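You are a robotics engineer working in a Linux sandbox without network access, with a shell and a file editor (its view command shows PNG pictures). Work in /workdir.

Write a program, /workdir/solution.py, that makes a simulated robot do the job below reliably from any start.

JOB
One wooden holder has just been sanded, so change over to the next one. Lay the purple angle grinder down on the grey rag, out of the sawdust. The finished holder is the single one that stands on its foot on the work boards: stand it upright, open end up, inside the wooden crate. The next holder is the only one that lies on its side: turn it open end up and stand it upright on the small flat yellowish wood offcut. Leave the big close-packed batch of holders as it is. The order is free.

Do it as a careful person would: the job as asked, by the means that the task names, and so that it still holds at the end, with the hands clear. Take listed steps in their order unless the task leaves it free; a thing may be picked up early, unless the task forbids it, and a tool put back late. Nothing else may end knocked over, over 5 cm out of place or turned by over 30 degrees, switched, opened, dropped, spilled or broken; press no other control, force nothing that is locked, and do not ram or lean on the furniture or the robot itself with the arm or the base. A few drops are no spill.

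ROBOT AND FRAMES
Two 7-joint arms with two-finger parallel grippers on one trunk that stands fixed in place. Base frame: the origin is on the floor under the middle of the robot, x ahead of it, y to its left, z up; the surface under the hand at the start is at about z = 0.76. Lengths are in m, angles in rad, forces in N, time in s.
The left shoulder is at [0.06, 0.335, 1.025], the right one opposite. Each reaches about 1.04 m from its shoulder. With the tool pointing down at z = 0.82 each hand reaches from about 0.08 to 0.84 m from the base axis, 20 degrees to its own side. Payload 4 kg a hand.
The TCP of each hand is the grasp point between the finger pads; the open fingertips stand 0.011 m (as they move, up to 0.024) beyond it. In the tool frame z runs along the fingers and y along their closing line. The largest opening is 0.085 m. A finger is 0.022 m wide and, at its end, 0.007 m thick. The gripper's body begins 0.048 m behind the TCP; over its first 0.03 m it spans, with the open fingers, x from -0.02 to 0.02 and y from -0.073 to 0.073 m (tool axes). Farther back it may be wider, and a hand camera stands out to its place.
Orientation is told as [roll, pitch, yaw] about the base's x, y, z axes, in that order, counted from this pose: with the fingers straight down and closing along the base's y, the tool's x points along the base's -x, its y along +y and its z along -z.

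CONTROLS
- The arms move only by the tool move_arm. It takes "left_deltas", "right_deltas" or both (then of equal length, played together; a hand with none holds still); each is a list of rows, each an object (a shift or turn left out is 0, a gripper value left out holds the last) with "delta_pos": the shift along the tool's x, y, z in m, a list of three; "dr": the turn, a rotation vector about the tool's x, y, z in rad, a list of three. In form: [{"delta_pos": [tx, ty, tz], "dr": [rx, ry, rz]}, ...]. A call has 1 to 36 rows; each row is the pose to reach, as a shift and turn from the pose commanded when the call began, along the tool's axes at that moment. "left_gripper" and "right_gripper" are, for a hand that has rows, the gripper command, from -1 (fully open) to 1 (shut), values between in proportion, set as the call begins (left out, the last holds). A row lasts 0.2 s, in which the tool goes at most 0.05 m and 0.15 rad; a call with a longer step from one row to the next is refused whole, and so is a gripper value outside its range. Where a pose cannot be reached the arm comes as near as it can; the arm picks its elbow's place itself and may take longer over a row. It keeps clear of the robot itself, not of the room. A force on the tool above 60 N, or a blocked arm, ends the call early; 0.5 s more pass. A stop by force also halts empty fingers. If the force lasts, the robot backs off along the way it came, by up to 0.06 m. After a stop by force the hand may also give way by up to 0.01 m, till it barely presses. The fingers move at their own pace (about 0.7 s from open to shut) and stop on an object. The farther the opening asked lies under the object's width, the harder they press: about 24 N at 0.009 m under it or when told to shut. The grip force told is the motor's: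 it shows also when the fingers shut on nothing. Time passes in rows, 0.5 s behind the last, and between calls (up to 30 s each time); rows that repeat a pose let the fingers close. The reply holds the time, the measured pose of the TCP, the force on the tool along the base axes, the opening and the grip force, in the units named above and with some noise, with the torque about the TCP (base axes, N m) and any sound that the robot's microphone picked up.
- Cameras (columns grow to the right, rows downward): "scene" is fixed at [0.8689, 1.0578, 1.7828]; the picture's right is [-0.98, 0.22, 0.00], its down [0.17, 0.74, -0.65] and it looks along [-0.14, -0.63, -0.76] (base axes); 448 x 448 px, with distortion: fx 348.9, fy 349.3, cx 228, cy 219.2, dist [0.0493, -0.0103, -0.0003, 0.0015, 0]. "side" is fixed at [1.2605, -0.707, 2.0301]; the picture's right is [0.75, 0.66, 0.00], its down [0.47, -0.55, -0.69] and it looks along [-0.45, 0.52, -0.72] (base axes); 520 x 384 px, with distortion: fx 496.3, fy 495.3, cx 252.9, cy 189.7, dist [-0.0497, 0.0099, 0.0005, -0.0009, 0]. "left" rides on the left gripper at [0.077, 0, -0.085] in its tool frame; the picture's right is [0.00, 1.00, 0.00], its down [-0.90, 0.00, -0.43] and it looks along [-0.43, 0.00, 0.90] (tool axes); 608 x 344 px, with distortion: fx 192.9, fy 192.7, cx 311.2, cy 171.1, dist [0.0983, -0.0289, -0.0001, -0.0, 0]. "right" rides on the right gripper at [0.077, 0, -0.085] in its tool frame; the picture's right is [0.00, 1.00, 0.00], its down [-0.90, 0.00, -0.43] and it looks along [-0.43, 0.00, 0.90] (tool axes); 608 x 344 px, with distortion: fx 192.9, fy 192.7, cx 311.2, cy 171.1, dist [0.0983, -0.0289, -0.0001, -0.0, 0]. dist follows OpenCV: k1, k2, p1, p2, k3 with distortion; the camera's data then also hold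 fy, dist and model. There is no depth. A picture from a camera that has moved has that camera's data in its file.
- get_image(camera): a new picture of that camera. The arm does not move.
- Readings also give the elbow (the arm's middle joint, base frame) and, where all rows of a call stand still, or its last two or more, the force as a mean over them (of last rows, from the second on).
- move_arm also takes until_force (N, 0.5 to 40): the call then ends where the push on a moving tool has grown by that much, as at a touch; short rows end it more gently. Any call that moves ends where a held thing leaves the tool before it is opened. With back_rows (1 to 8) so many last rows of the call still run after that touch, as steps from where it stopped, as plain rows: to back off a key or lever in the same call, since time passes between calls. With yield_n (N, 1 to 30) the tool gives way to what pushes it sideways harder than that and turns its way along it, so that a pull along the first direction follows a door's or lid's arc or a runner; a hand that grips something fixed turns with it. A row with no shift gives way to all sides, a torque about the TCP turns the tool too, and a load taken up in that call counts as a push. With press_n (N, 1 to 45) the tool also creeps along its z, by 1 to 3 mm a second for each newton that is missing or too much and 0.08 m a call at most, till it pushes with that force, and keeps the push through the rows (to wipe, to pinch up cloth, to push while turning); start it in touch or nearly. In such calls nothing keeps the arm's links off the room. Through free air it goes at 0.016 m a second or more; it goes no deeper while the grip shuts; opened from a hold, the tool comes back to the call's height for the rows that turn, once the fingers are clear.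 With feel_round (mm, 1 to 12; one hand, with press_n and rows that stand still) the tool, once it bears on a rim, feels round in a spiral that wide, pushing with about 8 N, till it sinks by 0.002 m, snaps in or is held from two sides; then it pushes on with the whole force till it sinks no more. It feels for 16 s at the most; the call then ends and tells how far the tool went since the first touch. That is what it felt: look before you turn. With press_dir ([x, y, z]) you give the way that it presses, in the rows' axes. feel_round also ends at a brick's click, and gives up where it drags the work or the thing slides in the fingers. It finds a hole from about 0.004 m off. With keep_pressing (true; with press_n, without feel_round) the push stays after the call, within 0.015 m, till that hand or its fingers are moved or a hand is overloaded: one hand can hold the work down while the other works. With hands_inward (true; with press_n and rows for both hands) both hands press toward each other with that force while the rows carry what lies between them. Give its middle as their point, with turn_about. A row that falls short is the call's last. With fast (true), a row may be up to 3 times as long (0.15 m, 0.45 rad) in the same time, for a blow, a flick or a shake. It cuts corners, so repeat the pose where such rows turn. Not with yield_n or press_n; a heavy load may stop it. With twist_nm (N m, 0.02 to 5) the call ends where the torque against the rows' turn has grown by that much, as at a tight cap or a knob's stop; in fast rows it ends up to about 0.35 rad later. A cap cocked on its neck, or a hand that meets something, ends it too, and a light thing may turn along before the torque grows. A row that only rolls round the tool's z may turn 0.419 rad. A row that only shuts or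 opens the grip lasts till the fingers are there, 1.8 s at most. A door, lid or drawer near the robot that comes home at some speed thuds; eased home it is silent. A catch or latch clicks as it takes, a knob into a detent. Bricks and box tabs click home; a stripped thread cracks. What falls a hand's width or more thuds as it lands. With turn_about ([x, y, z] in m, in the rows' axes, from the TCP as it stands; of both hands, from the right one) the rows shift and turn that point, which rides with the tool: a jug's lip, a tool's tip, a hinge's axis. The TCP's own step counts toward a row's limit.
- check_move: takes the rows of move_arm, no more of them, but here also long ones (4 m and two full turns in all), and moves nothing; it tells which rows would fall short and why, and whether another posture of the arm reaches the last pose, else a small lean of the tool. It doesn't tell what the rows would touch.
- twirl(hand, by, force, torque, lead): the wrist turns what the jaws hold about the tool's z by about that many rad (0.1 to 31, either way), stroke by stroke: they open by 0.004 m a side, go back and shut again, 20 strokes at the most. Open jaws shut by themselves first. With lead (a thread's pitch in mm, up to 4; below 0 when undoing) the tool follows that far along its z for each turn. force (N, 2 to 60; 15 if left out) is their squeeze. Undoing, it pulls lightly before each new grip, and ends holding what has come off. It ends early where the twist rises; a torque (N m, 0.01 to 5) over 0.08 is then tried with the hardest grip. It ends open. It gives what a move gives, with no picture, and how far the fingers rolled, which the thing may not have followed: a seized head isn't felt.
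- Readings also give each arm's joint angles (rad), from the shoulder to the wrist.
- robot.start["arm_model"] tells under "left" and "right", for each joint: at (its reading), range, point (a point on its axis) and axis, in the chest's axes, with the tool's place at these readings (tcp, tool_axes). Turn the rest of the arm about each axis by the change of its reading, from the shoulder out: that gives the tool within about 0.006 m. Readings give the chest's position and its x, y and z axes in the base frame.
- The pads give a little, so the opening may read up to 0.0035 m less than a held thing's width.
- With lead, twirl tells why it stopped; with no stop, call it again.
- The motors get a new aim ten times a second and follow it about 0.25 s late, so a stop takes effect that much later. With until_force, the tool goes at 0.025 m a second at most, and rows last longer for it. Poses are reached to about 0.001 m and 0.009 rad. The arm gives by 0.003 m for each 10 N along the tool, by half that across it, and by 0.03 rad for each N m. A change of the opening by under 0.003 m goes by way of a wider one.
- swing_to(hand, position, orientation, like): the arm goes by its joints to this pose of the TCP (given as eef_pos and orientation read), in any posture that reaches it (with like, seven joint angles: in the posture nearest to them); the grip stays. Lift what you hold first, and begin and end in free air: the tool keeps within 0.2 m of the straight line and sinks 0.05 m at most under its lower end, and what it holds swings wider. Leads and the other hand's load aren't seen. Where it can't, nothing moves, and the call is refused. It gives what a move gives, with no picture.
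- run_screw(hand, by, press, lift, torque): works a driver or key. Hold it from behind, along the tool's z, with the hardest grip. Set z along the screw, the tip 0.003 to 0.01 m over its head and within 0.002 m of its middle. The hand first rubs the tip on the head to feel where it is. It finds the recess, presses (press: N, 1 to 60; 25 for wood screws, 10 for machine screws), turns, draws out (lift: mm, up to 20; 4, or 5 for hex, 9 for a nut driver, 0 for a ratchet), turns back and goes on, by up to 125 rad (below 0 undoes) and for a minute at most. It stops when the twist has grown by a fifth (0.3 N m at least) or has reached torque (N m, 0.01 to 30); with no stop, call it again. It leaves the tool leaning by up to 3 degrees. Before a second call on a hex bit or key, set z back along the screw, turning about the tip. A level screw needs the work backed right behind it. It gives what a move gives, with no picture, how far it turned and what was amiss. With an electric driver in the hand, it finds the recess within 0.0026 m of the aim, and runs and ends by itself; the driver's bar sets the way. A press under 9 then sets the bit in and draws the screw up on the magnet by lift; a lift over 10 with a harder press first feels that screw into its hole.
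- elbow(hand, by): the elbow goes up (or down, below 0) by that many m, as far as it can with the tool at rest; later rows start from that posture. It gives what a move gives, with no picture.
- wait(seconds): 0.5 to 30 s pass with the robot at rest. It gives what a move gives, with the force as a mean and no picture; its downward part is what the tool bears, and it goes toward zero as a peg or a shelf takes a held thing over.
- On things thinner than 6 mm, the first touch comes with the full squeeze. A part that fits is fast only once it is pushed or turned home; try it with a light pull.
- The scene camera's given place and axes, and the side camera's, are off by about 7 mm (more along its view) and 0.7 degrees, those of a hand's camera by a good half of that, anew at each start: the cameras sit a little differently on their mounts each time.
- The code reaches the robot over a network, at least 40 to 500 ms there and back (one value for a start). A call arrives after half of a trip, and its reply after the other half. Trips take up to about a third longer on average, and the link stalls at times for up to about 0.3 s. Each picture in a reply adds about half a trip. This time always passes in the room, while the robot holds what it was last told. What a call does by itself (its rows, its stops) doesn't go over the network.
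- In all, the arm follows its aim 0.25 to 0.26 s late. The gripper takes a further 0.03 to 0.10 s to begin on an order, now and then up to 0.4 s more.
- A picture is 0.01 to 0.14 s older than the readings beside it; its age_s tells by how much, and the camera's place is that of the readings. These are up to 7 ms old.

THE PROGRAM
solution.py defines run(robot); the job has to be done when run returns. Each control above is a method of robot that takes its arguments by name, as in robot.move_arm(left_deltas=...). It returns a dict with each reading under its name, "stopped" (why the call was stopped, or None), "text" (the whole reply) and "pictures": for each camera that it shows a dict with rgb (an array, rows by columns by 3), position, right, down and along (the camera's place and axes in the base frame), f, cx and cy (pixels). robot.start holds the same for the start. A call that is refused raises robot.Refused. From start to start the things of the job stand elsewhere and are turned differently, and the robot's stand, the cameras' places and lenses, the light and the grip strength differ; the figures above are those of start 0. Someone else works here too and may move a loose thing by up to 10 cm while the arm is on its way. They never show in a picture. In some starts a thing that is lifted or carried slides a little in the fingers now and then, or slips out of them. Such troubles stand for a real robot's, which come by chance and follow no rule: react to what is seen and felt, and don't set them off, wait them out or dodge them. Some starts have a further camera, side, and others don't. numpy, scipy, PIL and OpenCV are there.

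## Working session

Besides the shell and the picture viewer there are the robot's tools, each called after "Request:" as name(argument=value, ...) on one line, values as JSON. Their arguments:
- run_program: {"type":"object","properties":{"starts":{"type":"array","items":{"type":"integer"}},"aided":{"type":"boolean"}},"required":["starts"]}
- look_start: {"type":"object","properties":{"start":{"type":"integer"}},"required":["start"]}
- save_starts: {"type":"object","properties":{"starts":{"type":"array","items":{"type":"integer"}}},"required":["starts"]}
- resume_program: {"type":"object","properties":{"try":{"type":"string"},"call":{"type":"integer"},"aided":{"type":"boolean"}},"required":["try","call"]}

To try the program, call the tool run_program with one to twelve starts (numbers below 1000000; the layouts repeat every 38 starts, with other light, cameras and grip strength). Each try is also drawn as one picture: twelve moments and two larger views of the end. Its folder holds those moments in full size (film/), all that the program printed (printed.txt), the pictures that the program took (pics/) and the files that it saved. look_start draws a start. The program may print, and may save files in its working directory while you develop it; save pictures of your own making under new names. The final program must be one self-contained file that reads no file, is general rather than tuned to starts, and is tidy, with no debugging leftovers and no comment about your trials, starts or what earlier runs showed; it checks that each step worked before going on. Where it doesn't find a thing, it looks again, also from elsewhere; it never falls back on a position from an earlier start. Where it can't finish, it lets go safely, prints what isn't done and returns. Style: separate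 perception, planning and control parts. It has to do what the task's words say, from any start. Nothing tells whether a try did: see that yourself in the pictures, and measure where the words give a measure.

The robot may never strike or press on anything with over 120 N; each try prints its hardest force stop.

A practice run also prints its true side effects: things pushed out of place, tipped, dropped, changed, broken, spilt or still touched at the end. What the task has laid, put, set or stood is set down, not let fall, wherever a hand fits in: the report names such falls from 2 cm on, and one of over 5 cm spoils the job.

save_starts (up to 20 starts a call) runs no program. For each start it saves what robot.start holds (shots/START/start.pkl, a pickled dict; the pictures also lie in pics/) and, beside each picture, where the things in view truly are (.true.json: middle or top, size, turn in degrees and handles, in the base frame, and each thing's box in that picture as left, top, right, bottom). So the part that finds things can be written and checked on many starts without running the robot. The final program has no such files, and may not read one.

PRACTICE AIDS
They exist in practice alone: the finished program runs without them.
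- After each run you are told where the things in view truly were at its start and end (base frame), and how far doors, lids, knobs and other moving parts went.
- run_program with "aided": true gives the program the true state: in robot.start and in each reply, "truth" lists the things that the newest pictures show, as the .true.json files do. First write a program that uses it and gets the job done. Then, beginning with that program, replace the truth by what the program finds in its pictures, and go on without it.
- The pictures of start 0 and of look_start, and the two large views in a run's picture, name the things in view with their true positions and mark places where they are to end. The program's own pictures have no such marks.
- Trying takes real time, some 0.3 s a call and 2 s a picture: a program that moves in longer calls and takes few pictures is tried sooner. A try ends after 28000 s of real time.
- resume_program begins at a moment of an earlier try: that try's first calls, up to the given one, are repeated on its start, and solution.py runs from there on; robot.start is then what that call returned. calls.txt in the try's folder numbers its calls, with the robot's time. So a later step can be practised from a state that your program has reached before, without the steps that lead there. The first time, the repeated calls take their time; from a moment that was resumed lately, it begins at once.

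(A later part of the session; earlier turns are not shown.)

View /workdir/pics/sheet.png

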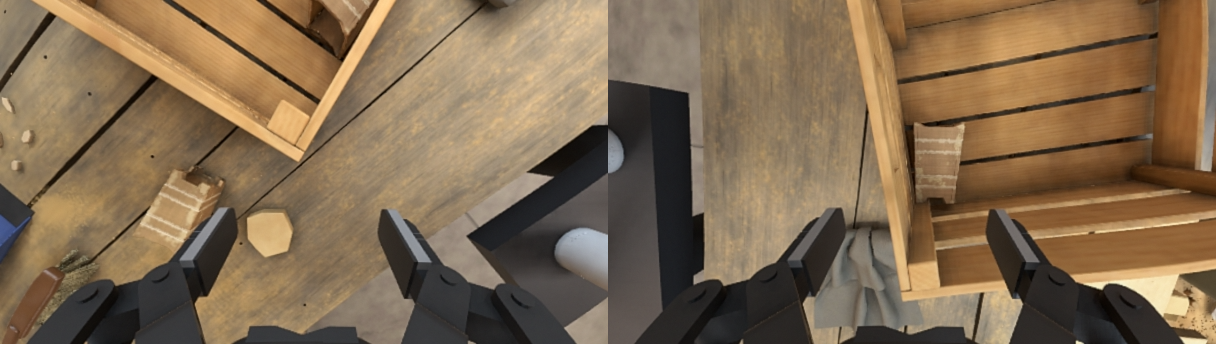

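```bash
cd /workdir && ls && wc -l src/* && cat build.sh && cat src/80_job.py
```

```text
__pycache__
build.sh
dev
pics
runs
shots
solution.py
src
start0
   211 src/10_base.py
   257 src/20_view.py
   333 src/30_models.py
   168 src/40_colour.py
   390 src/50_plan.py
   223 src/52_holder.py
    82 src/54_crate.py
    85 src/56_grinder.py
   174 src/60_arm.py
   136 src/70_look.py
   242 src/75_handling.py
   153 src/80_job.py
  2454 total
#!/bin/bash
# build.sh [extra files]: concatenates the parts into solution.py
cd /workdir; cat src/*.py "$@" > solution.py; python3 -m py_compile solution.py && wc -l solution.py


# =============================================================================
# The job
# =============================================================================

ROUNDS = 3
MOVES_PER_STEP = 12


@dataclass
class Step:
    thing: str
    support: object     # what else has to be looked at again after trouble
    goal: str
    advance: object     # makes one move towards the goal
    is_done: object


class Job:
    """The steps of the change-over, each carried on until the pictures show it done."""

    def __init__(self, robot):
        self.arm, self.idle_arm = Arm(robot, "left"), Arm(robot, "right")
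        self.lookout = Lookout(self.arm)
        self.hand = Handler(self.arm, self.lookout)
        self.crate_drawn = np.zeros(3)
        self.steps = [
            Step("finished", "crate", "the finished holder in the crate", self.move_finished, self.finished_in_crate),
            Step("crate", None, "the crate back in its place", self.push_crate_back, self.crate_in_place),
            Step("next", "offcut", "the next holder on the offcut", self.move_next, self.next_on_offcut),
            Step("grinder", None, "the grinder on the rag", self.move_grinder, self.grinder_on_rag)]

    @property
    def scene(self):
        return self.lookout.scene

    def move_holder(self, name, places_of, support):
        hand, reach = self.hand, self.arm.reach
        transfer = plan_holder(reach, self.scene, name, places_of(reach, self.scene))
        if transfer.kind == "drag":
            hand.drag_holder(name, transfer.pick, transfer.target)
        elif transfer.kind == "slide":
            hand.grasp(name, transfer.pick)
            hand.slide_holder(transfer.target)
        else:
            hand.take_holder(name, transfer.pick)
            if transfer.kind == "rest":
                hand.put_holder(lambda reach, scene: Places(Pose.stack([transfer.target]), np.zeros(1)))
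            else:
                hand.put_holder(places_of, support)
            if self.lookout.confirm(name):
                return
        self.lookout.locate(name)

    def move_crate(self, shift):
        before = self.scene
        went = self.hand.shift_crate(shift)
        self.lookout.scene = with_crate_at(before, before.crate.shifted(went))
        try:
            self.lookout.locate("crate")
        finally:
            self.crate_drawn += self.scene.crate.p - before.crate.p
            self.lookout.scene = with_crate_at(before, self.scene.crate)

    def move_finished(self):
        shift = plan_crate_pull(self.arm.reach, self.scene)
        if shift.any():
            self.move_crate(shift)
        else:
            self.move_holder("finished", crate_places, "crate")

    def finished_in_crate(self):
        return upright(self.scene.finished) and in_crate(self.scene.crate, self.scene.finished.p)

    def push_crate_back(self):
        self.move_crate(-self.crate_drawn)

    def crate_in_place(self):
        return np.linalg.norm(self.crate_drawn) < 0.025

    def move_next(self):
        self.move_holder("next", offcut_places, "offcut")

    def next_on_offcut(self):
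        holder = self.scene.next
        return (upright(holder) and gap(holder.p, self.scene.offcut.p) < 0.015
                and holder.p[2] - HOLDER_HALF > self.scene.ground + OFFCUT_HEIGHT / 2)

    def move_grinder(self):
        transfer = plan_grinder(self.arm.reach, self.scene)
        self.hand.grasp("grinder", transfer.pick)
        if transfer.kind == "slide":
            self.hand.slide_grinder(transfer.target)
        else:
            self.hand.carry_grinder(transfer.target)
        self.lookout.locate("grinder")
        self.lookout.locate_rag()

    def grinder_on_rag(self):
        return gap(self.scene.grinder.p, self.scene.rag.middle) < 0.045

    def work_on(self, step):
        for _ in range(MOVES_PER_STEP):
            if step.is_done():
                return
            try:
                step.advance()
            except NoPlan as trouble:
                print(f"Putting off {step.goal}: {trouble}.")
                return self.hand.let_go_safely()
            except Trouble as trouble:
                print(f"Trying again for {step.goal}: {trouble}.")
                self.hand.let_go_safely()
                if step.support is not None:
                    self.lookout.inspect(step.support)
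                self.lookout.locate(step.thing)

    def undone(self):
        return [step for step in self.steps if self.scene is None or not step.is_done()]

    def work(self):
        for arm in (self.arm, self.idle_arm):
            arm.move(arm.high(arm.pose))
        for arm in (self.idle_arm, self.arm):
            arm.swing(arm.home)
        self.lookout.survey()
        for _ in range(ROUNDS):
            for step in self.steps:
                try:
                    self.work_on(step)
                except Trouble as trouble:
                    print(f"Putting off {step.goal}: {trouble}.")
            for name in HOLDERS:
                self.lookout.inspect(name)
            if not self.undone():
                return

    def run(self):
        try:
            self.work()
        except Trouble as trouble:
            print(f"Giving up: {trouble}.")
        if self.scene is not None:
            with suppress(Trouble):
                self.hand.let_go_safely()
                self.hand.travel(self.arm.home)
        for step in self.undone():
            print(f"Not done: {step.goal}.")


def run(robot):
    Job(robot).run()
```

```bash
cd /workdir && cat src/75_handling.py
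```

```text
# =============================================================================
# Handling: taking, carrying and setting down, checked by sight and touch
# =============================================================================

HOVER = 0.030           # a holder is held this high over its place for a last look
HOLDING_WIDTH = 0.045   # fingers that have come closer than this have lost their grip
PINCHING_WIDTH = 0.003  # down to this they may still have caught a holder by one wall


def squared(in_hand):
    """A holder's pose in the tool's frame once the pads have squared and centred it."""
    across = np.argmax(np.abs(in_hand.R[1, :2]))
    axis = np.cross(in_hand.R[:, across] * np.sign(in_hand.R[1, across]), (0, 1, 0))
    sine = max(np.linalg.norm(axis), 1e-9)
    straightened = Pose(R=turn(axis / sine * np.arcsin(sine))) @ in_hand
    return Pose(straightened.p * (1, 0, 1), straightened.R)


def fallen(name, pose, ground):
    """A thing as it would lie on the boards under this pose."""
    if name == "grinder":
        return Pose((*pose.p[:2], ground + GRINDER_LYING_HEIGHT), pose.R)
    return holder_pose("lying", *pose.p[:2], heading_of(pose.z), ground)


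class Handler:
    """The working hand, with what it holds."""

    def __init__(self, arm, lookout):
        self.arm, self.lookout = arm, lookout
        self.in_hand = None     # the held thing's pose in the tool's frame
        self.held_look = None

    @property
    def scene(self):
        return self.lookout.scene

    @property
    def held(self):
        return self.lookout.held

    def load(self):
        if self.held is None:
            return None
        return balls_in(self.in_hand, GRINDER_BALLS if self.held == "grinder" else HOLDER_BALLS)

    def travel(self, goal, then=None, pace=1.0):
        """A load is kept low, so that a slip does little harm; the empty hand keeps above all loose things."""
        above = self.scene.ground + (0.0 if self.held else 2 * HOLDER_HALF)
        self.arm.travel(self.arm.reach.within(goal), whole_hand(self.arm.width, self.load()),
                        self.scene.boxes(self.held), above - 0.008, then, pace)

    def tool_for(self, target):
        return target @ self.in_hand.inverse()

    def still_holds(self):
        """Whether the thing is still between the fingers; notes where it is, or where it may have fallen."""
        name = self.held
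        if name is not None:
            pose = self.arm.pose @ self.in_hand
            if self.arm.width < HOLDING_WIDTH:
                pose, self.lookout.held = fallen(name, pose, self.scene.ground), None
            setattr(self.scene, name, pose)
        return self.held is not None

    def check_hold(self):
        name = self.held
        if not self.still_holds():
            raise Trouble(f"the {NAMES[name]} has slipped out of the fingers")

    def grasp(self, name, pick):
        """Shuts the fingers on a thing, after a last look at it."""
        arm = self.arm
        grip = getattr(self.scene, name).inverse() @ pick
        self.travel(pick.backed(APPROACH), then=pick)
        if not self.lookout.confirm(name):
            raise Trouble(f"the {NAMES[name]} is no longer where it was")
        pick = getattr(self.scene, name) @ grip
        arm.move(pick.backed(0.07), 0.5)
        if arm.feel_towards(pick, 4.0):
            raise Trouble(f"the fingers touched something on the way to the {NAMES[name]}")
        arm.set_fingers(shut=True)
        if not HOLDING_WIDTH < arm.width < MAX_OPENING - 0.005:
            raise Trouble(f"the fingers missed the {NAMES[name]}")
        self.lookout.held, self.in_hand = name, arm.pose.inverse() @ getattr(self.scene, name)

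    def release(self):
        """Opens the fingers and backs out along them."""
        self.still_holds()
        self.arm.set_fingers(shut=False)
        self.lookout.held = None
        self.arm.move(self.arm.pose.backed(APPROACH), 0.4)

    def let_go_safely(self):
        """Frees the hand after trouble: sets down what it holds, a holder if need be on a bare spot."""
        arm, name = self.arm, self.held
        arm.pause()
        if self.still_holds() and name != "grinder" and not over_a_rest(self.scene, name):
            stance = "standing" if stance_of(getattr(self.scene, name)) == "standing" else "lying"
            with suppress(Trouble):
                self.put_holder(lambda reach, scene: resting_places(reach, scene, name, stance))
        if arm.shut and arm.width > PINCHING_WIDTH:
            if name == "grinder":
                self.lower_grinder()
            else:
                arm.feel_towards(arm.pose.shifted((self.scene.ground - arm.pose.p[2]) * UP), 2.5, 0.12)
            self.release()
        elif arm.shut:
            arm.set_fingers(shut=False)

    # ---- holders

    def look_at_held_holder(self):
        arm = self.arm
        view = arm.look()
        arm.pause()
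        self.check_hold()
        sighting = self.held_look.find(view, arm.pose, self.in_hand)
        if sighting.score < 0.22:
            raise Trouble("the holder's seat in the fingers is not seen")
        self.in_hand = arm.pose.inverse() @ sighting.pose

    def drag_holder(self, name, touch, target):
        """Presses on a lying holder with the shut fingers and draws it along."""
        arm = self.arm
        arm.set_fingers(shut=True)
        self.travel(touch.backed(0.05), then=touch)
        if not arm.feel_towards(touch.backed(0.01), 3.0) and not arm.feel_towards(touch.shifted(-0.015 * UP), 3.0, 0.1):
            raise Trouble(f"the fingers missed the {NAMES[name]}")
        arm.stroke(target.p - getattr(self.scene, name).p, 10.0)
        setattr(self.scene, name, target)
        arm.move(arm.pose.backed(APPROACH).shifted(0.02 * UP), 0.4)
        arm.set_fingers(shut=False)

    def slide_holder(self, target):
        """Moves the held holder just clear of the boards, turned as it is, and sets it down again."""
        arm = self.arm
        end = arm.pose.shifted(target.p - getattr(self.scene, self.held).p)
        arm.shift(0.015 * UP, 0.3)
        arm.move(end.shifted(0.015 * UP), 0.4)
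        self.check_hold()
        arm.feel_towards(end.shifted(-0.015 * UP), 2.5, 0.08)
        self.release()

    def take_holder(self, name, pick):
        self.grasp(name, pick)
        self.in_hand = squared(self.in_hand)
        self.held_look = HeldHolder(self.arm.look(), self.arm.pose @ self.in_hand)
        self.arm.shift(HOVER * UP, 0.4)
        self.look_at_held_holder()
        if not firmly_seated(self.in_hand):
            raise Trouble("the holder has slid to the ends of the fingers")

    def put_holder(self, places_of, support=None):
        """Sets the held holder down at the best of the places, after a look at their support."""
        def best_target():
            places = places_of(self.arm.reach, self.scene)
            return plan_placing(self.arm.reach, self.arm.joints, self.scene, self.held, places, self.in_hand.inverse())

        if support is not None:
            self.look_at_support(support, self.tool_for(best_target()))
        for _ in range(3):
            target, seat = best_target(), self.in_hand
            self.travel(self.tool_for(target.shifted(HOVER * UP)), then=self.tool_for(target), pace=0.6)
            self.look_at_held_holder()
            if angle_between(seat, self.in_hand) < deg(5) and np.linalg.norm(seat.p - self.in_hand.p) < 0.008:
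                break
        self.set_down(target)

    def look_at_support(self, support, tool):
        arm = self.arm
        balls, boxes = whole_hand(arm.width, self.load()), self.scene.boxes(self.held)
        inner = plan_drawing_in(arm.reach, arm.pose, balls, boxes)
        if gap(inner.p, arm.pose.p) > 0.01:
            arm.move(inner, 0.6)
        self.travel(plan_glance(arm.reach, arm.joints, self.scene, support, tool, balls, boxes), pace=0.8)
        self.look_at_held_holder()
        if not self.lookout.confirm(support, self.load()):
            self.lookout.locate(support, self.load())
            self.look_at_held_holder()

    def set_down(self, target):
        arm, name, tool = self.arm, self.held, self.tool_for(target)
        arm.move(tool.shifted(HOVER * UP), 0.4)
        touched = arm.feel_towards(tool.shifted(-0.018 * UP), 2.5, 0.08)
        self.check_hold()
        if not touched or arm.pose.p[2] - tool.p[2] > 0.022:
            arm.shift(HOVER * UP, 0.4)
            raise Trouble("the holder did not meet its support where it should")
        self.release()
        setattr(self.scene, name, target)

    # ---- crate

    def shift_crate(self, shift):
        """Slides the crate with the shut fingers, drawing or pushing it by its near wall; tells how far they went."""
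        arm = self.arm
        tool, way = hand_at_wall(arm.reach, self.scene, shift), unit(shift)
        arm.set_fingers(shut=True)
        self.travel(tool.shifted(0.07 * UP), then=tool)
        if not self.lookout.confirm("crate") or arm.feel_towards(tool, 4.0):
            raise Trouble("the crate is no longer where it was")
        arm.feel_towards(tool.shifted(0.03 * way), 3.5, 0.1)
        touch = arm.pose
        with suppress(Trouble):
            arm.shift(shift + (0.012 if in_crate(self.scene.crate, tool.p) else 0.002) * way, 0.2)
        went = (arm.pose.p - touch.p) * (1, 1, 0)
        arm.shift(-0.015 * way, 0.5)
        arm.shift(0.08 * UP, 0.5)
        arm.set_fingers(shut=False)
        return went

    # ---- grinder

    def slide_grinder(self, target):
        """Slides it along the boards, taking a part of its weight."""
        self.arm.shift((target.p - self.scene.grinder.p) * (1, 1, 0) + 0.003 * UP, 0.3)
        self.check_hold()
        self.lower_grinder()
        self.release()

    def carry_grinder(self, target):
        arm = self.arm
        arm.shift(GRINDER_CARRY_HEIGHT * UP, 0.3)
        self.check_hold()
        arm.move(self.tool_for(target).shifted(GRINDER_CARRY_HEIGHT * UP), 0.5)
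        self.check_hold()
        self.lower_grinder()
        self.release()

    def lower_grinder(self):
        """Lowers it until the hand is rid of its weight."""
        arm = self.arm
        lowest = self.scene.ground + GRINDER_LYING_HEIGHT - 0.012
        if arm.pose.p[2] > lowest + 0.035:
            arm.feel_towards(arm.pose.shifted((lowest - arm.pose.p[2]) * UP), 6.0, 0.12)
        for _ in range(40):
            if arm.force[2] > -1.5 or arm.pose.p[2] < lowest - 0.02:
                break
            arm.sink(np.clip(-arm.force[2] / 3500, 0.002, 0.004))
```

```bash
cd /workdir && cat src/10_base.py src/60_arm.py src/70_look.py
```

```text
"""Change-over at a sanding bench.

The finished holder goes upright into the crate, the lying holder upright onto
the offcut, and the angle grinder onto the rag.

Parts: shapes and frames, perception, planning, control, and the job itself.
Lengths are in metres and angles in radians, in the robot's base frame.
"""
import copy
import itertools
from contextlib import suppress
from dataclasses import dataclass, replace
from functools import cached_property

import cv2
import numpy as np
from scipy.optimize import least_squares
from scipy.spatial.transform import Rotation, Slerp

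# =============================================================================
# Shapes and frames
# =============================================================================

UP = np.array([0.0, 0.0, 1.0])
deg = np.radians

HOLDER_HALF = 0.059            # half the length, from the middle to foot or mouth
HOLDER_FOOT = 0.029            # half the width at the foot
HOLDER_MOUTH = 0.035           # half the width at the mouth
HOLDER_WALL = 0.005
HOLDER_FLOOR = -0.044          # the inner floor, along the axis
HOLDER_GROOVES = (-0.034, -0.018, 0.018, 0.034)    # pale rings, along the axis
STANCES = ("standing", "lying", "inverted")
HOLDER_TAPER = np.arctan((HOLDER_MOUTH - HOLDER_FOOT) / (2 * HOLDER_HALF))

CRATE_HALF = np.array([0.20, 0.15])
CRATE_HEIGHT = 0.21
CRATE_WALL = 0.012
CRATE_POST = 0.025
CRATE_FLOOR = 0.012

OFFCUT_HEIGHT = 0.022
OFFCUT_OUTLINE = np.array([(-43, 15), (-1, 42), (37, 37), (43, 9), (39, -30), (0, -41), (-36, -29)]) / 1000

# The grinder's x runs along its body towards the head, its y towards the sanding pad.
GRINDER_RADIUS = 0.030
GRINDER_TAIL, GRINDER_SEAM, GRINDER_NECK, GRINDER_NOSE = -0.122, -0.027, 0.090, 0.153
GRINDER_PAD = np.array([0.122, 0.058, 0.0])
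GRINDER_PAD_RADIUS = 0.055
GRINDER_LYING_HEIGHT = 0.034   # of its axis

MAX_OPENING = 0.085

HOLDERS = ("next", "finished")
NAMES = {"finished": "finished holder", "next": "next holder", "grinder": "grinder", "crate": "crate",
         "offcut": "offcut"}


class Trouble(Exception):
    """A step did not work out; the job decides whether to try it again."""


class NoPlan(Trouble):
    """A step cannot be done as things stand."""


def unit(v):
    return np.asarray(v, float) / np.linalg.norm(v)


def wrap(angle, period=2 * np.pi):
    return (angle + period / 2) % period - period / 2


def level(heading):
    """The horizontal unit vector with this heading."""
    return np.array([np.cos(heading), np.sin(heading), 0.0])


def heading_of(v):
    return np.arctan2(v[..., 1], v[..., 0])


def gap(a, b):
    """The horizontal distance between two points."""
    return np.linalg.norm(np.asarray(a)[..., :2] - np.asarray(b)[..., :2], axis=-1)


def turn(rotvec):
    return cv2.Rodrigues(np.asarray(rotvec, float))[0]


def rotvec_of(R):
    return Rotation.from_matrix(R).as_rotvec()


class Pose:
    """A rigid frame, or an array of them: the columns of R are the axes, p is the origin."""

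    def __init__(self, p=(0.0, 0.0, 0.0), R=np.eye(3)):
        self.p = np.array(p, float)
        self.R = np.array(np.broadcast_to(R, self.p.shape + (3,)), float)

    @classmethod
    def stack(cls, poses):
        return cls([pose.p for pose in poses], [pose.R for pose in poses])

    def __getitem__(self, index):
        return Pose(self.p[index], self.R[index])

    def __len__(self):
        return len(self.p)

    def __matmul__(self, other):
        return Pose(self.p + (self.R @ other.p[..., None])[..., 0], self.R @ other.R)

    def inverse(self):
        return Pose(-self.R.T @ self.p, self.R.T)

    def place(self, points):
        """Points of this frame in the base frame."""
        origin = self.p if self.p.ndim == 1 else self.p[..., None, :]
        return np.asarray(points) @ np.swapaxes(self.R, -1, -2) + origin

    def local(self, points):
        return (np.asarray(points) - self.p) @ self.R

    def shifted(self, by):
        return Pose(self.p + by, self.R)

    def backed(self, distance):
        return self.shifted(-distance * self.z)

    def spun(self, angle):
        """Turned about the vertical through its origin."""
        return Pose(self.p, turn(angle * UP) @ self.R)

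    @property
    def z(self):
        return self.R[..., 2]

    @property
    def yaw(self):
        return heading_of(self.R[..., 0])


def flat_pose(x, y, z, yaw):
    return Pose((x, y, z), turn(yaw * UP))


def tool_axes(heading, lean, roll=0.0):
    """A tool that points down, leaning towards a heading, with its camera on top."""
    z = np.sin(lean) * level(heading) - np.cos(lean) * UP
    x = np.cos(lean) * level(heading) + np.sin(lean) * UP
    return np.column_stack([x, np.cross(z, x), z]) @ turn(roll * UP)


def in_crate(crate, points):
    return np.all(np.abs(crate.local(points)[..., :2]) < CRATE_HALF, -1)


def holder_width(along):
    """Half the holder's width at this distance from its middle towards the mouth."""
    return (HOLDER_FOOT + HOLDER_MOUTH) / 2 + along * np.tan(HOLDER_TAPER)


def holder_pose(stance, x, y, yaw, ground):
    """A holder at rest; its z runs from foot to mouth. Lying, yaw is the heading of z."""
    if stance == "standing":
        return flat_pose(x, y, ground + HOLDER_HALF, yaw)
    if stance == "inverted":
        return Pose((x, y, ground + HOLDER_HALF), turn(yaw * UP) @ turn([np.pi, 0, 0]))
    return Pose((x, y, ground + holder_width(0.0)),
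                turn(yaw * UP) @ turn([0, np.pi / 2 - HOLDER_TAPER, 0]))


def stance_of(pose):
    return "standing" if pose.z[2] > 0.7 else "inverted" if pose.z[2] < -0.7 else "lying"


def upright(pose):
    return pose.z[2] > np.cos(deg(8))


def fingertip(opening):
    """How far the fingers' ends stand beyond the TCP."""
    return 0.011 + 0.013 * (1 - (opening / MAX_OPENING) ** 2)


def hand_balls(opening):
    """The hand and wrist as balls (x, y, z, radius) in the tool frame."""
    half, tip = opening / 2, fingertip(opening)
    balls = []
    for sx, sy in itertools.product((-1, 1), repeat=2):
        for back, radius in ((0.004, 0.004), (0.014, 0.005), (0.024, 0.005), (0.034, 0.005)):
            balls.append((sx * (0.011 - radius), sy * (half + radius), tip - back, radius))
        balls += [(sx * 0.005, sy * (half + 0.009), tip - 0.044, 0.010),
                  (sx * 0.005, sy * (half + 0.019), tip - 0.054, 0.013),
                  (sx * 0.006, sy * (half * 0.6 + 0.012), -0.056, 0.013),
                  (sx * 0.005, sy * (half * 0.3 + 0.044), -0.079, 0.016),
                  (-0.043, sy * 0.009, -0.099 + sx * 0.009, 0.012)]
    balls += [(0.0, y, -0.069, 0.021) for y in (-0.02, 0.0, 0.02)]
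    balls += [(0.026 * np.cos(a), 0.026 * np.sin(a), -0.092, 0.012)
              for a in np.arange(12) * np.pi / 6]
    balls += [(0.0, 0.0, z, 0.040) for z in np.arange(-0.12, -0.27, -0.02)]
    balls += [(0.0, 0.0, -0.31, 0.065)]
    return np.array(balls)


CAMERA_BALLS = np.array([(x, side * y, z, 0.02) for side in (-1, 0, 1)
                         for x, y, z in ((0.085, 0.015, -0.096), (0.06, 0.0, -0.11), (0.056, 0.03, -0.15))])


# =============================================================================
# Control
# =============================================================================

TOOL_DOWN = np.diag([-1.0, 1.0, -1.0])
ROW_SHIFT, ROW_TURN = 0.030, 0.10
CALL_ROWS = 30
CALL_SIZE = 13          # in full-sized rows: the elbow sags as the tool moves, and is raised between calls
SWING_HEIGHT = 1.18


class Shortfall(Trouble):
    """The arm cannot follow a way in its present posture."""


class Arm:
    """One arm with its gripper and camera, and its latest readings."""

    def __init__(self, robot, side):
        self.robot, self.side = robot, side
        self.reach = Reach(robot.start, side)
        self.home = Pose((0.45, 0.46 * self.reach.mirror, 1.20), tool_axes(0.0, deg(30)))
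        self.mount = Pose()
        self.shut = False
        self._read(robot.start)

    def _read(self, reply):
        def reading(name):
            return np.array(reply[f"{self.side}_{name}"], float)

        axes = Rotation.from_euler("xyz", reading("orientation")).as_matrix() @ TOOL_DOWN
        self.pose, self.joints, self.elbow = Pose(reading("eef_pos"), axes), reading("joint angles"), reading("elbow")
        self.force = reading("mean force" if f"{self.side}_mean force" in reply else "force")
        self.width = float(reading("width"))
        self.stopped = reply.get("stopped")

    def _command(self, control, **arguments):
        try:
            self._read(control(**arguments))
        except self.robot.Refused as refusal:
            raise Shortfall(f"the robot refused: {refusal}") from refusal

    def _rows(self, poses):
        return {f"{self.side}_deltas": [{"delta_pos": self.pose.local(pose.p).tolist(),
                                         "dr": rotvec_of(self.pose.R.T @ pose.R).tolist()} for pose in poses]}

    def _straight(self, goal):
        return self.reach.within(between(self.pose, goal, np.linspace(0, 1, 40)))

    @staticmethod
    def _calls(leg, pace):
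        """The leg cut into calls, each an array of poses for rows that ease in and out."""
        spins = Rotation.from_matrix(leg.R)
        sizes = np.maximum(np.linalg.norm(np.diff(leg.p, axis=0), axis=1) / ROW_SHIFT,
                           (spins[1:] * spins[:-1].inv()).magnitude() / ROW_TURN) / pace
        progress = np.r_[0, np.cumsum(sizes + 1e-6)]
        calls = int(np.ceil(progress[-1] / min(CALL_ROWS, CALL_SIZE / pace)))
        rows = np.arange(int(np.ceil(progress[-1] / calls)) + 2)
        speeds = np.minimum(1, np.minimum(rows + 1, len(rows) - rows) / 2.5)
        for call in range(calls):
            at = np.minimum((call + np.cumsum(speeds) / speeds.sum()) / calls, 1) * progress[-1]
            yield Pose(np.transpose([np.interp(at, progress, v) for v in leg.p.T]),
                       Slerp(progress, spins)(at).as_matrix())

    def _check_stop(self):
        if self.stopped:
            raise Trouble(f"the arm was stopped: {self.stopped}")

    def _run(self, poses, **manner):
        self._command(self.robot.move_arm, **self._rows(poses), **manner)
        self._check_stop()
        if np.linalg.norm(self.pose.p - poses[-1].p) > 0.025 or angle_between(self.pose, poses[-1]) > 0.2:
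            raise Shortfall("the arm fell short")

    def move(self, goal, pace=1.0):
        for poses in self._calls(self._straight(goal), pace):
            self._run(poses)

    def shift(self, by, pace=1.0):
        self.move(self.pose.shifted(by), pace)

    def stroke(self, by, force):
        """Shifts the tool while it presses downwards with this force."""
        for poses in self._calls(self._straight(self.pose.shifted(by)), 0.2):
            self._run(poses.shifted((self.pose.p[2] - poses.p[0, 2]) * UP), press_n=force,
                      press_dir=(-self.pose.R[2]).tolist())

    def feel_towards(self, goal, force, pace=0.2):
        """Creeps to the goal; tells whether a touch of that force ended the move."""
        for poses in self._calls(self._straight(goal), pace):
            self._command(self.robot.move_arm, until_force=force, **self._rows(poses))
            if self.stopped:
                return True
        return False

    def _check_way(self, poses):
        try:
            reply = self.robot.check_move(**self._rows(poses))
        except self.robot.Refused as refusal:
            raise Shortfall(f"the robot refused: {refusal}") from refusal
        if any("fall short" in key for key in reply):
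            raise Shortfall("the arm would fall short")

    def _raise_elbow(self):
        if np.linalg.norm(self.elbow - self.reach.elbow(self.pose)) > 0.06:
            try:
                self._command(self.robot.elbow, hand=self.side, by=0.3)
            except Shortfall:
                return
            self._check_stop()

    def _follow(self, legs, pace):
        for leg in legs:
            if np.linalg.norm(leg.p - self.pose.p, axis=1).max() > 0.002 or angle_between(leg[-1], self.pose) > 0.015:
                for poses in self._calls(leg, pace):
                    self._check_way(poses)
                    self._run(poses)
                    self._raise_elbow()

    def high(self, pose):
        return self.reach.within(pose.shifted(max(SWING_HEIGHT - pose.p[2], 0) * UP), 0.03)

    def swing(self, goal):
        """Goes by its joints into the posture with the elbow up. Both ends must be high above the bench."""
        self._command(self.robot.swing_to, hand=self.side, position=goal.p.tolist(),
                      orientation=Rotation.from_matrix(goal.R @ TOOL_DOWN).as_euler("xyz").tolist(),
                      like=self.reach.joints(goal).tolist())
        self._check_stop()

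    def _unwind(self, goal, balls, boxes, pace):
        """Rises, and swings into a fresh posture above the goal; by way of home if it has to."""
        ways = [[self._straight(clear), self.reach.within(between(clear, self.high(clear), np.linspace(0, 1, 20)))]
                for clear in (self.pose, self.pose.backed(0.06))]
        self._follow(max(ways, key=lambda legs: min(0.02, *(clearance(leg, balls, boxes).min() for leg in legs))), pace)
        try:
            self.swing(self.high(goal))
        except Shortfall:
            with suppress(Shortfall):
                self._follow([self._straight(Pose(self.home.p, self.pose.R))], pace)
            self.swing(self.home)

    def travel(self, goal, balls, boxes, above, then=None, pace=1.0):
        """Goes to the goal clear of the boxes, in a posture from which the pose `then` can be reached."""
        for attempt in range(3):
            with suppress(Shortfall):
                if attempt:
                    self._unwind(goal, balls, boxes, pace)
                self._follow(plan_route(self.reach, self.pose, self.joints, goal, balls, boxes, above), pace)
                if then is not None:
                    self._check_way(between(goal, then, (0.5, 1)))
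                return
        raise Trouble("the arm cannot get there")

    def set_fingers(self, shut):
        self.shut = shut
        self._command(self.robot.move_arm, **self._rows([self.pose] * 5), **{f"{self.side}_gripper": 1 if shut else -1})

    def pause(self):
        """Lets the fingers settle, and reads them anew."""
        self._command(self.robot.wait, seconds=0.5)

    def sink(self, by):
        """Goes a small step down and stays there a moment, for a steady reading of the force."""
        self._command(self.robot.move_arm, **self._rows([self.pose.shifted(-by * UP)] * 4))

    def look(self, load=None):
        """A view from the hand's camera; `load` are the balls of a held thing that hides part of it."""
        picture = self.robot.get_image(camera=self.side)["pictures"][self.side]
        balls = hand_balls(self.width)
        view = View(picture, balls if load is None else np.vstack([balls, load]))
        view.pose = view.given @ self.mount
        return view


# =============================================================================
# Looking about: the camera is taken to where the scene needs checking
# =============================================================================

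# Tool places (x, y, z, heading, lean, roll; degrees) from which the left hand's camera covers the bench.
SURVEY = [(0.42, 0.50, 1.14, -40, 20, 0), (0.40, 0.65, 1.12, 40, 20, 0), (0.55, 0.85, 1.12, 20, 35, 0),
          (0.72, 0.65, 1.20, 10, 50, 0), (0.72, 0.35, 1.20, 35, 45, 0), (0.82, 0.22, 1.12, -10, 50, 0),
          (0.70, -0.02, 1.10, -5, 40, -30), (0.52, 0.18, 1.12, -50, 25, 0)]
SECOND_SURVEY = [(0.45, 0.30, 1.15, 0, 20, 0), (0.70, 0.10, 1.15, -30, 40, 0), (0.90, 0.35, 1.15, 0, 60, 0),
                 (0.85, 0.70, 1.18, 25, 60, 0), (0.62, 0.75, 1.15, 60, 35, 0), (0.48, 0.55, 1.15, 10, 20, 0)]

MODELS = {"crate": CRATE_WIRES, "offcut": OFFCUT_WIRES, "finished": HOLDER_WIRES, "next": HOLDER_WIRES,
          "grinder": GRINDER_BODY}
LEAST_SCORE = {"crate": 0.25, "offcut": 0.35, "finished": 0.27, "next": 0.27, "grinder": 0.25}
LEEWAY = {"crate": 0.015, "offcut": 0.008, "finished": 0.015, "next": 0.015, "grinder": 0.022}


def beyond_doubt(name, sighting):
    return sighting is not None and sighting.score > 1.55 * LEAST_SCORE[name]


def trusted(name, sighting):
    if sighting is None or sighting.score < LEAST_SCORE[name]:
        raise Trouble(f"the {NAMES[name]} is not seen")
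    return sighting.pose


class Lookout:
    """Keeps the scene up to date. `load` are the balls of a thing in the hand, if there is one."""

    def __init__(self, arm):
        self.arm = arm
        self.scene = None
        self.held = None

    def _views_from(self, tools, name=None, load=None):
        arm, scene, views = self.arm, self.scene, []
        boxes, above = ([], 0.0) if scene is None else (scene.boxes(self.held), search_height(scene, name))
        for tool in tools:
            with suppress(Trouble):
                arm.travel(tool, whole_hand(arm.width, load), boxes, above)
                views.append(arm.look(load))
        return views or [arm.look(load)]

    def _tour(self, places, name=None, load=None):
        return self._views_from([Pose(place[:3], tool_axes(*deg(place[3:]))) for place in places], name, load)

    def _close_views(self, scene, name, count, load=None):
        arm = self.arm
        return self._views_from(plan_viewpoints(arm.reach, arm.joints, scene, name, count, arm.width, load), name, load)

    def survey(self):
        views = self._tour(SURVEY)
        try:
            self._first_scene(views)
        except Trouble:
            self._first_scene(views + self._tour(SECOND_SURVEY))

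    def _first_scene(self, views):
        self.arm.mount, ground = calibrate(views)
        crate = trusted("crate", find_crate(views, ground))
        bench = BenchMap(views, ground, crate)
        rag = find_rag(views, ground, crate, bench)
        if rag is None:
            raise Trouble("the rag is not seen")
        holders = [trusted(name, next((sighting for sighting in find_holders(views, ground, stance, crate=crate)
                                       if not in_crate(crate, sighting.pose.p)), None))
                   for name, stance in (("finished", "standing"), ("next", "lying"))]
        self.scene = Scene(ground, crate, *holders, trusted("offcut", find_offcut(views, ground, crate=crate)),
                           trusted("grinder", find_grinder(views, ground, crate=crate)), rag, bench)

    def _find(self, name, views, near):
        scene = self.scene
        if name == "crate":
            return find_crate(views, scene.ground, near)
        if name == "offcut":
            return find_offcut(views, scene.ground, near, scene.crate)
        if name == "grinder":
            return find_grinder(views, scene.ground, near, scene.crate)
        return self._find_holder(name, views, near)

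    def _find_holder(self, name, views, near):
        """The holder that is not the other one, on the boards, in the crate, or on the offcut or the rag."""
        crate, ground = self.scene.crate, self.scene.ground
        other = self.scene.next if name == "finished" else self.scene.finished
        found = [sighting for rise, stance in itertools.product((0.0, CRATE_FLOOR, OFFCUT_HEIGHT), STANCES)
                 for sighting in find_holders(views, ground + rise, stance, near, crate, 4)
                 if gap(sighting.pose.p, other.p) > 0.05
                 and clearance(sighting.pose, HOLDER_BALLS, crate_boxes(crate)) > -0.012]
        best = best_of(found)
        if beyond_doubt(name, best) or best is None:
            return best
        leaning = best_of(fit_leaning_holder(views, sighting.pose, crate)
                          for sighting in sorted(found, key=lambda sighting: -sighting.score)[:4])
        return leaning if leaning.score > best.score + 0.07 else best

    def locate(self, name, load=None):
        """Looks for a thing where it was last and, unless it is plain to see there, all over the bench."""
        views = self._close_views(self.scene, name, 3, load)
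        sighting = self._find(name, views, getattr(self.scene, name).p)
        if not beyond_doubt(name, sighting):
            guess = self._find(name, views + self._tour(SECOND_SURVEY, name, load), None)
            if guess is not None:
                views = self._close_views(replace(self.scene, **{name: guess.pose}), name, 3, load)
                sighting = best_of([sighting, self._find(name, views, guess.pose.p)])
        setattr(self.scene, name, trusted(name, sighting))

    def confirm(self, name, load=None, views=None):
        """Whether a picture from here shows a thing where it was; of a holder, notes where exactly."""
        known, crate = getattr(self.scene, name), None if name == "crate" else self.scene.crate
        sighting = MODELS[name].track(views or [self.arm.look(load)], known, crate)
        if sighting.score < LEAST_SCORE[name] or gap(sighting.pose.p, known.p) > LEEWAY[name]:
            return False
        if name in HOLDERS:
            setattr(self.scene, name, sighting.pose)
        return True

    def inspect(self, name):
        """Goes to see whether a thing is still where it was, and finds it if not."""
        if not self.confirm(name, views=self._close_views(self.scene, name, 1)):
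            self.locate(name)

    def locate_rag(self):
        scene = self.scene
        grinder = balls_in(scene.grinder, GRINDER_BALLS)
        views = [view.screened(grinder) for view in self._close_views(scene, "rag", 2)]
        rag = find_rag(views, scene.ground, scene.crate, scene.bench, scene.rag.middle)
        if rag is None:
            views = self._tour(SURVEY)
            scene.bench = BenchMap(views, scene.ground, scene.crate)
            rag = find_rag(views, scene.ground, scene.crate, scene.bench)
        if rag is None:
            raise Trouble("the rag is not seen")
        scene.rag = rag
```

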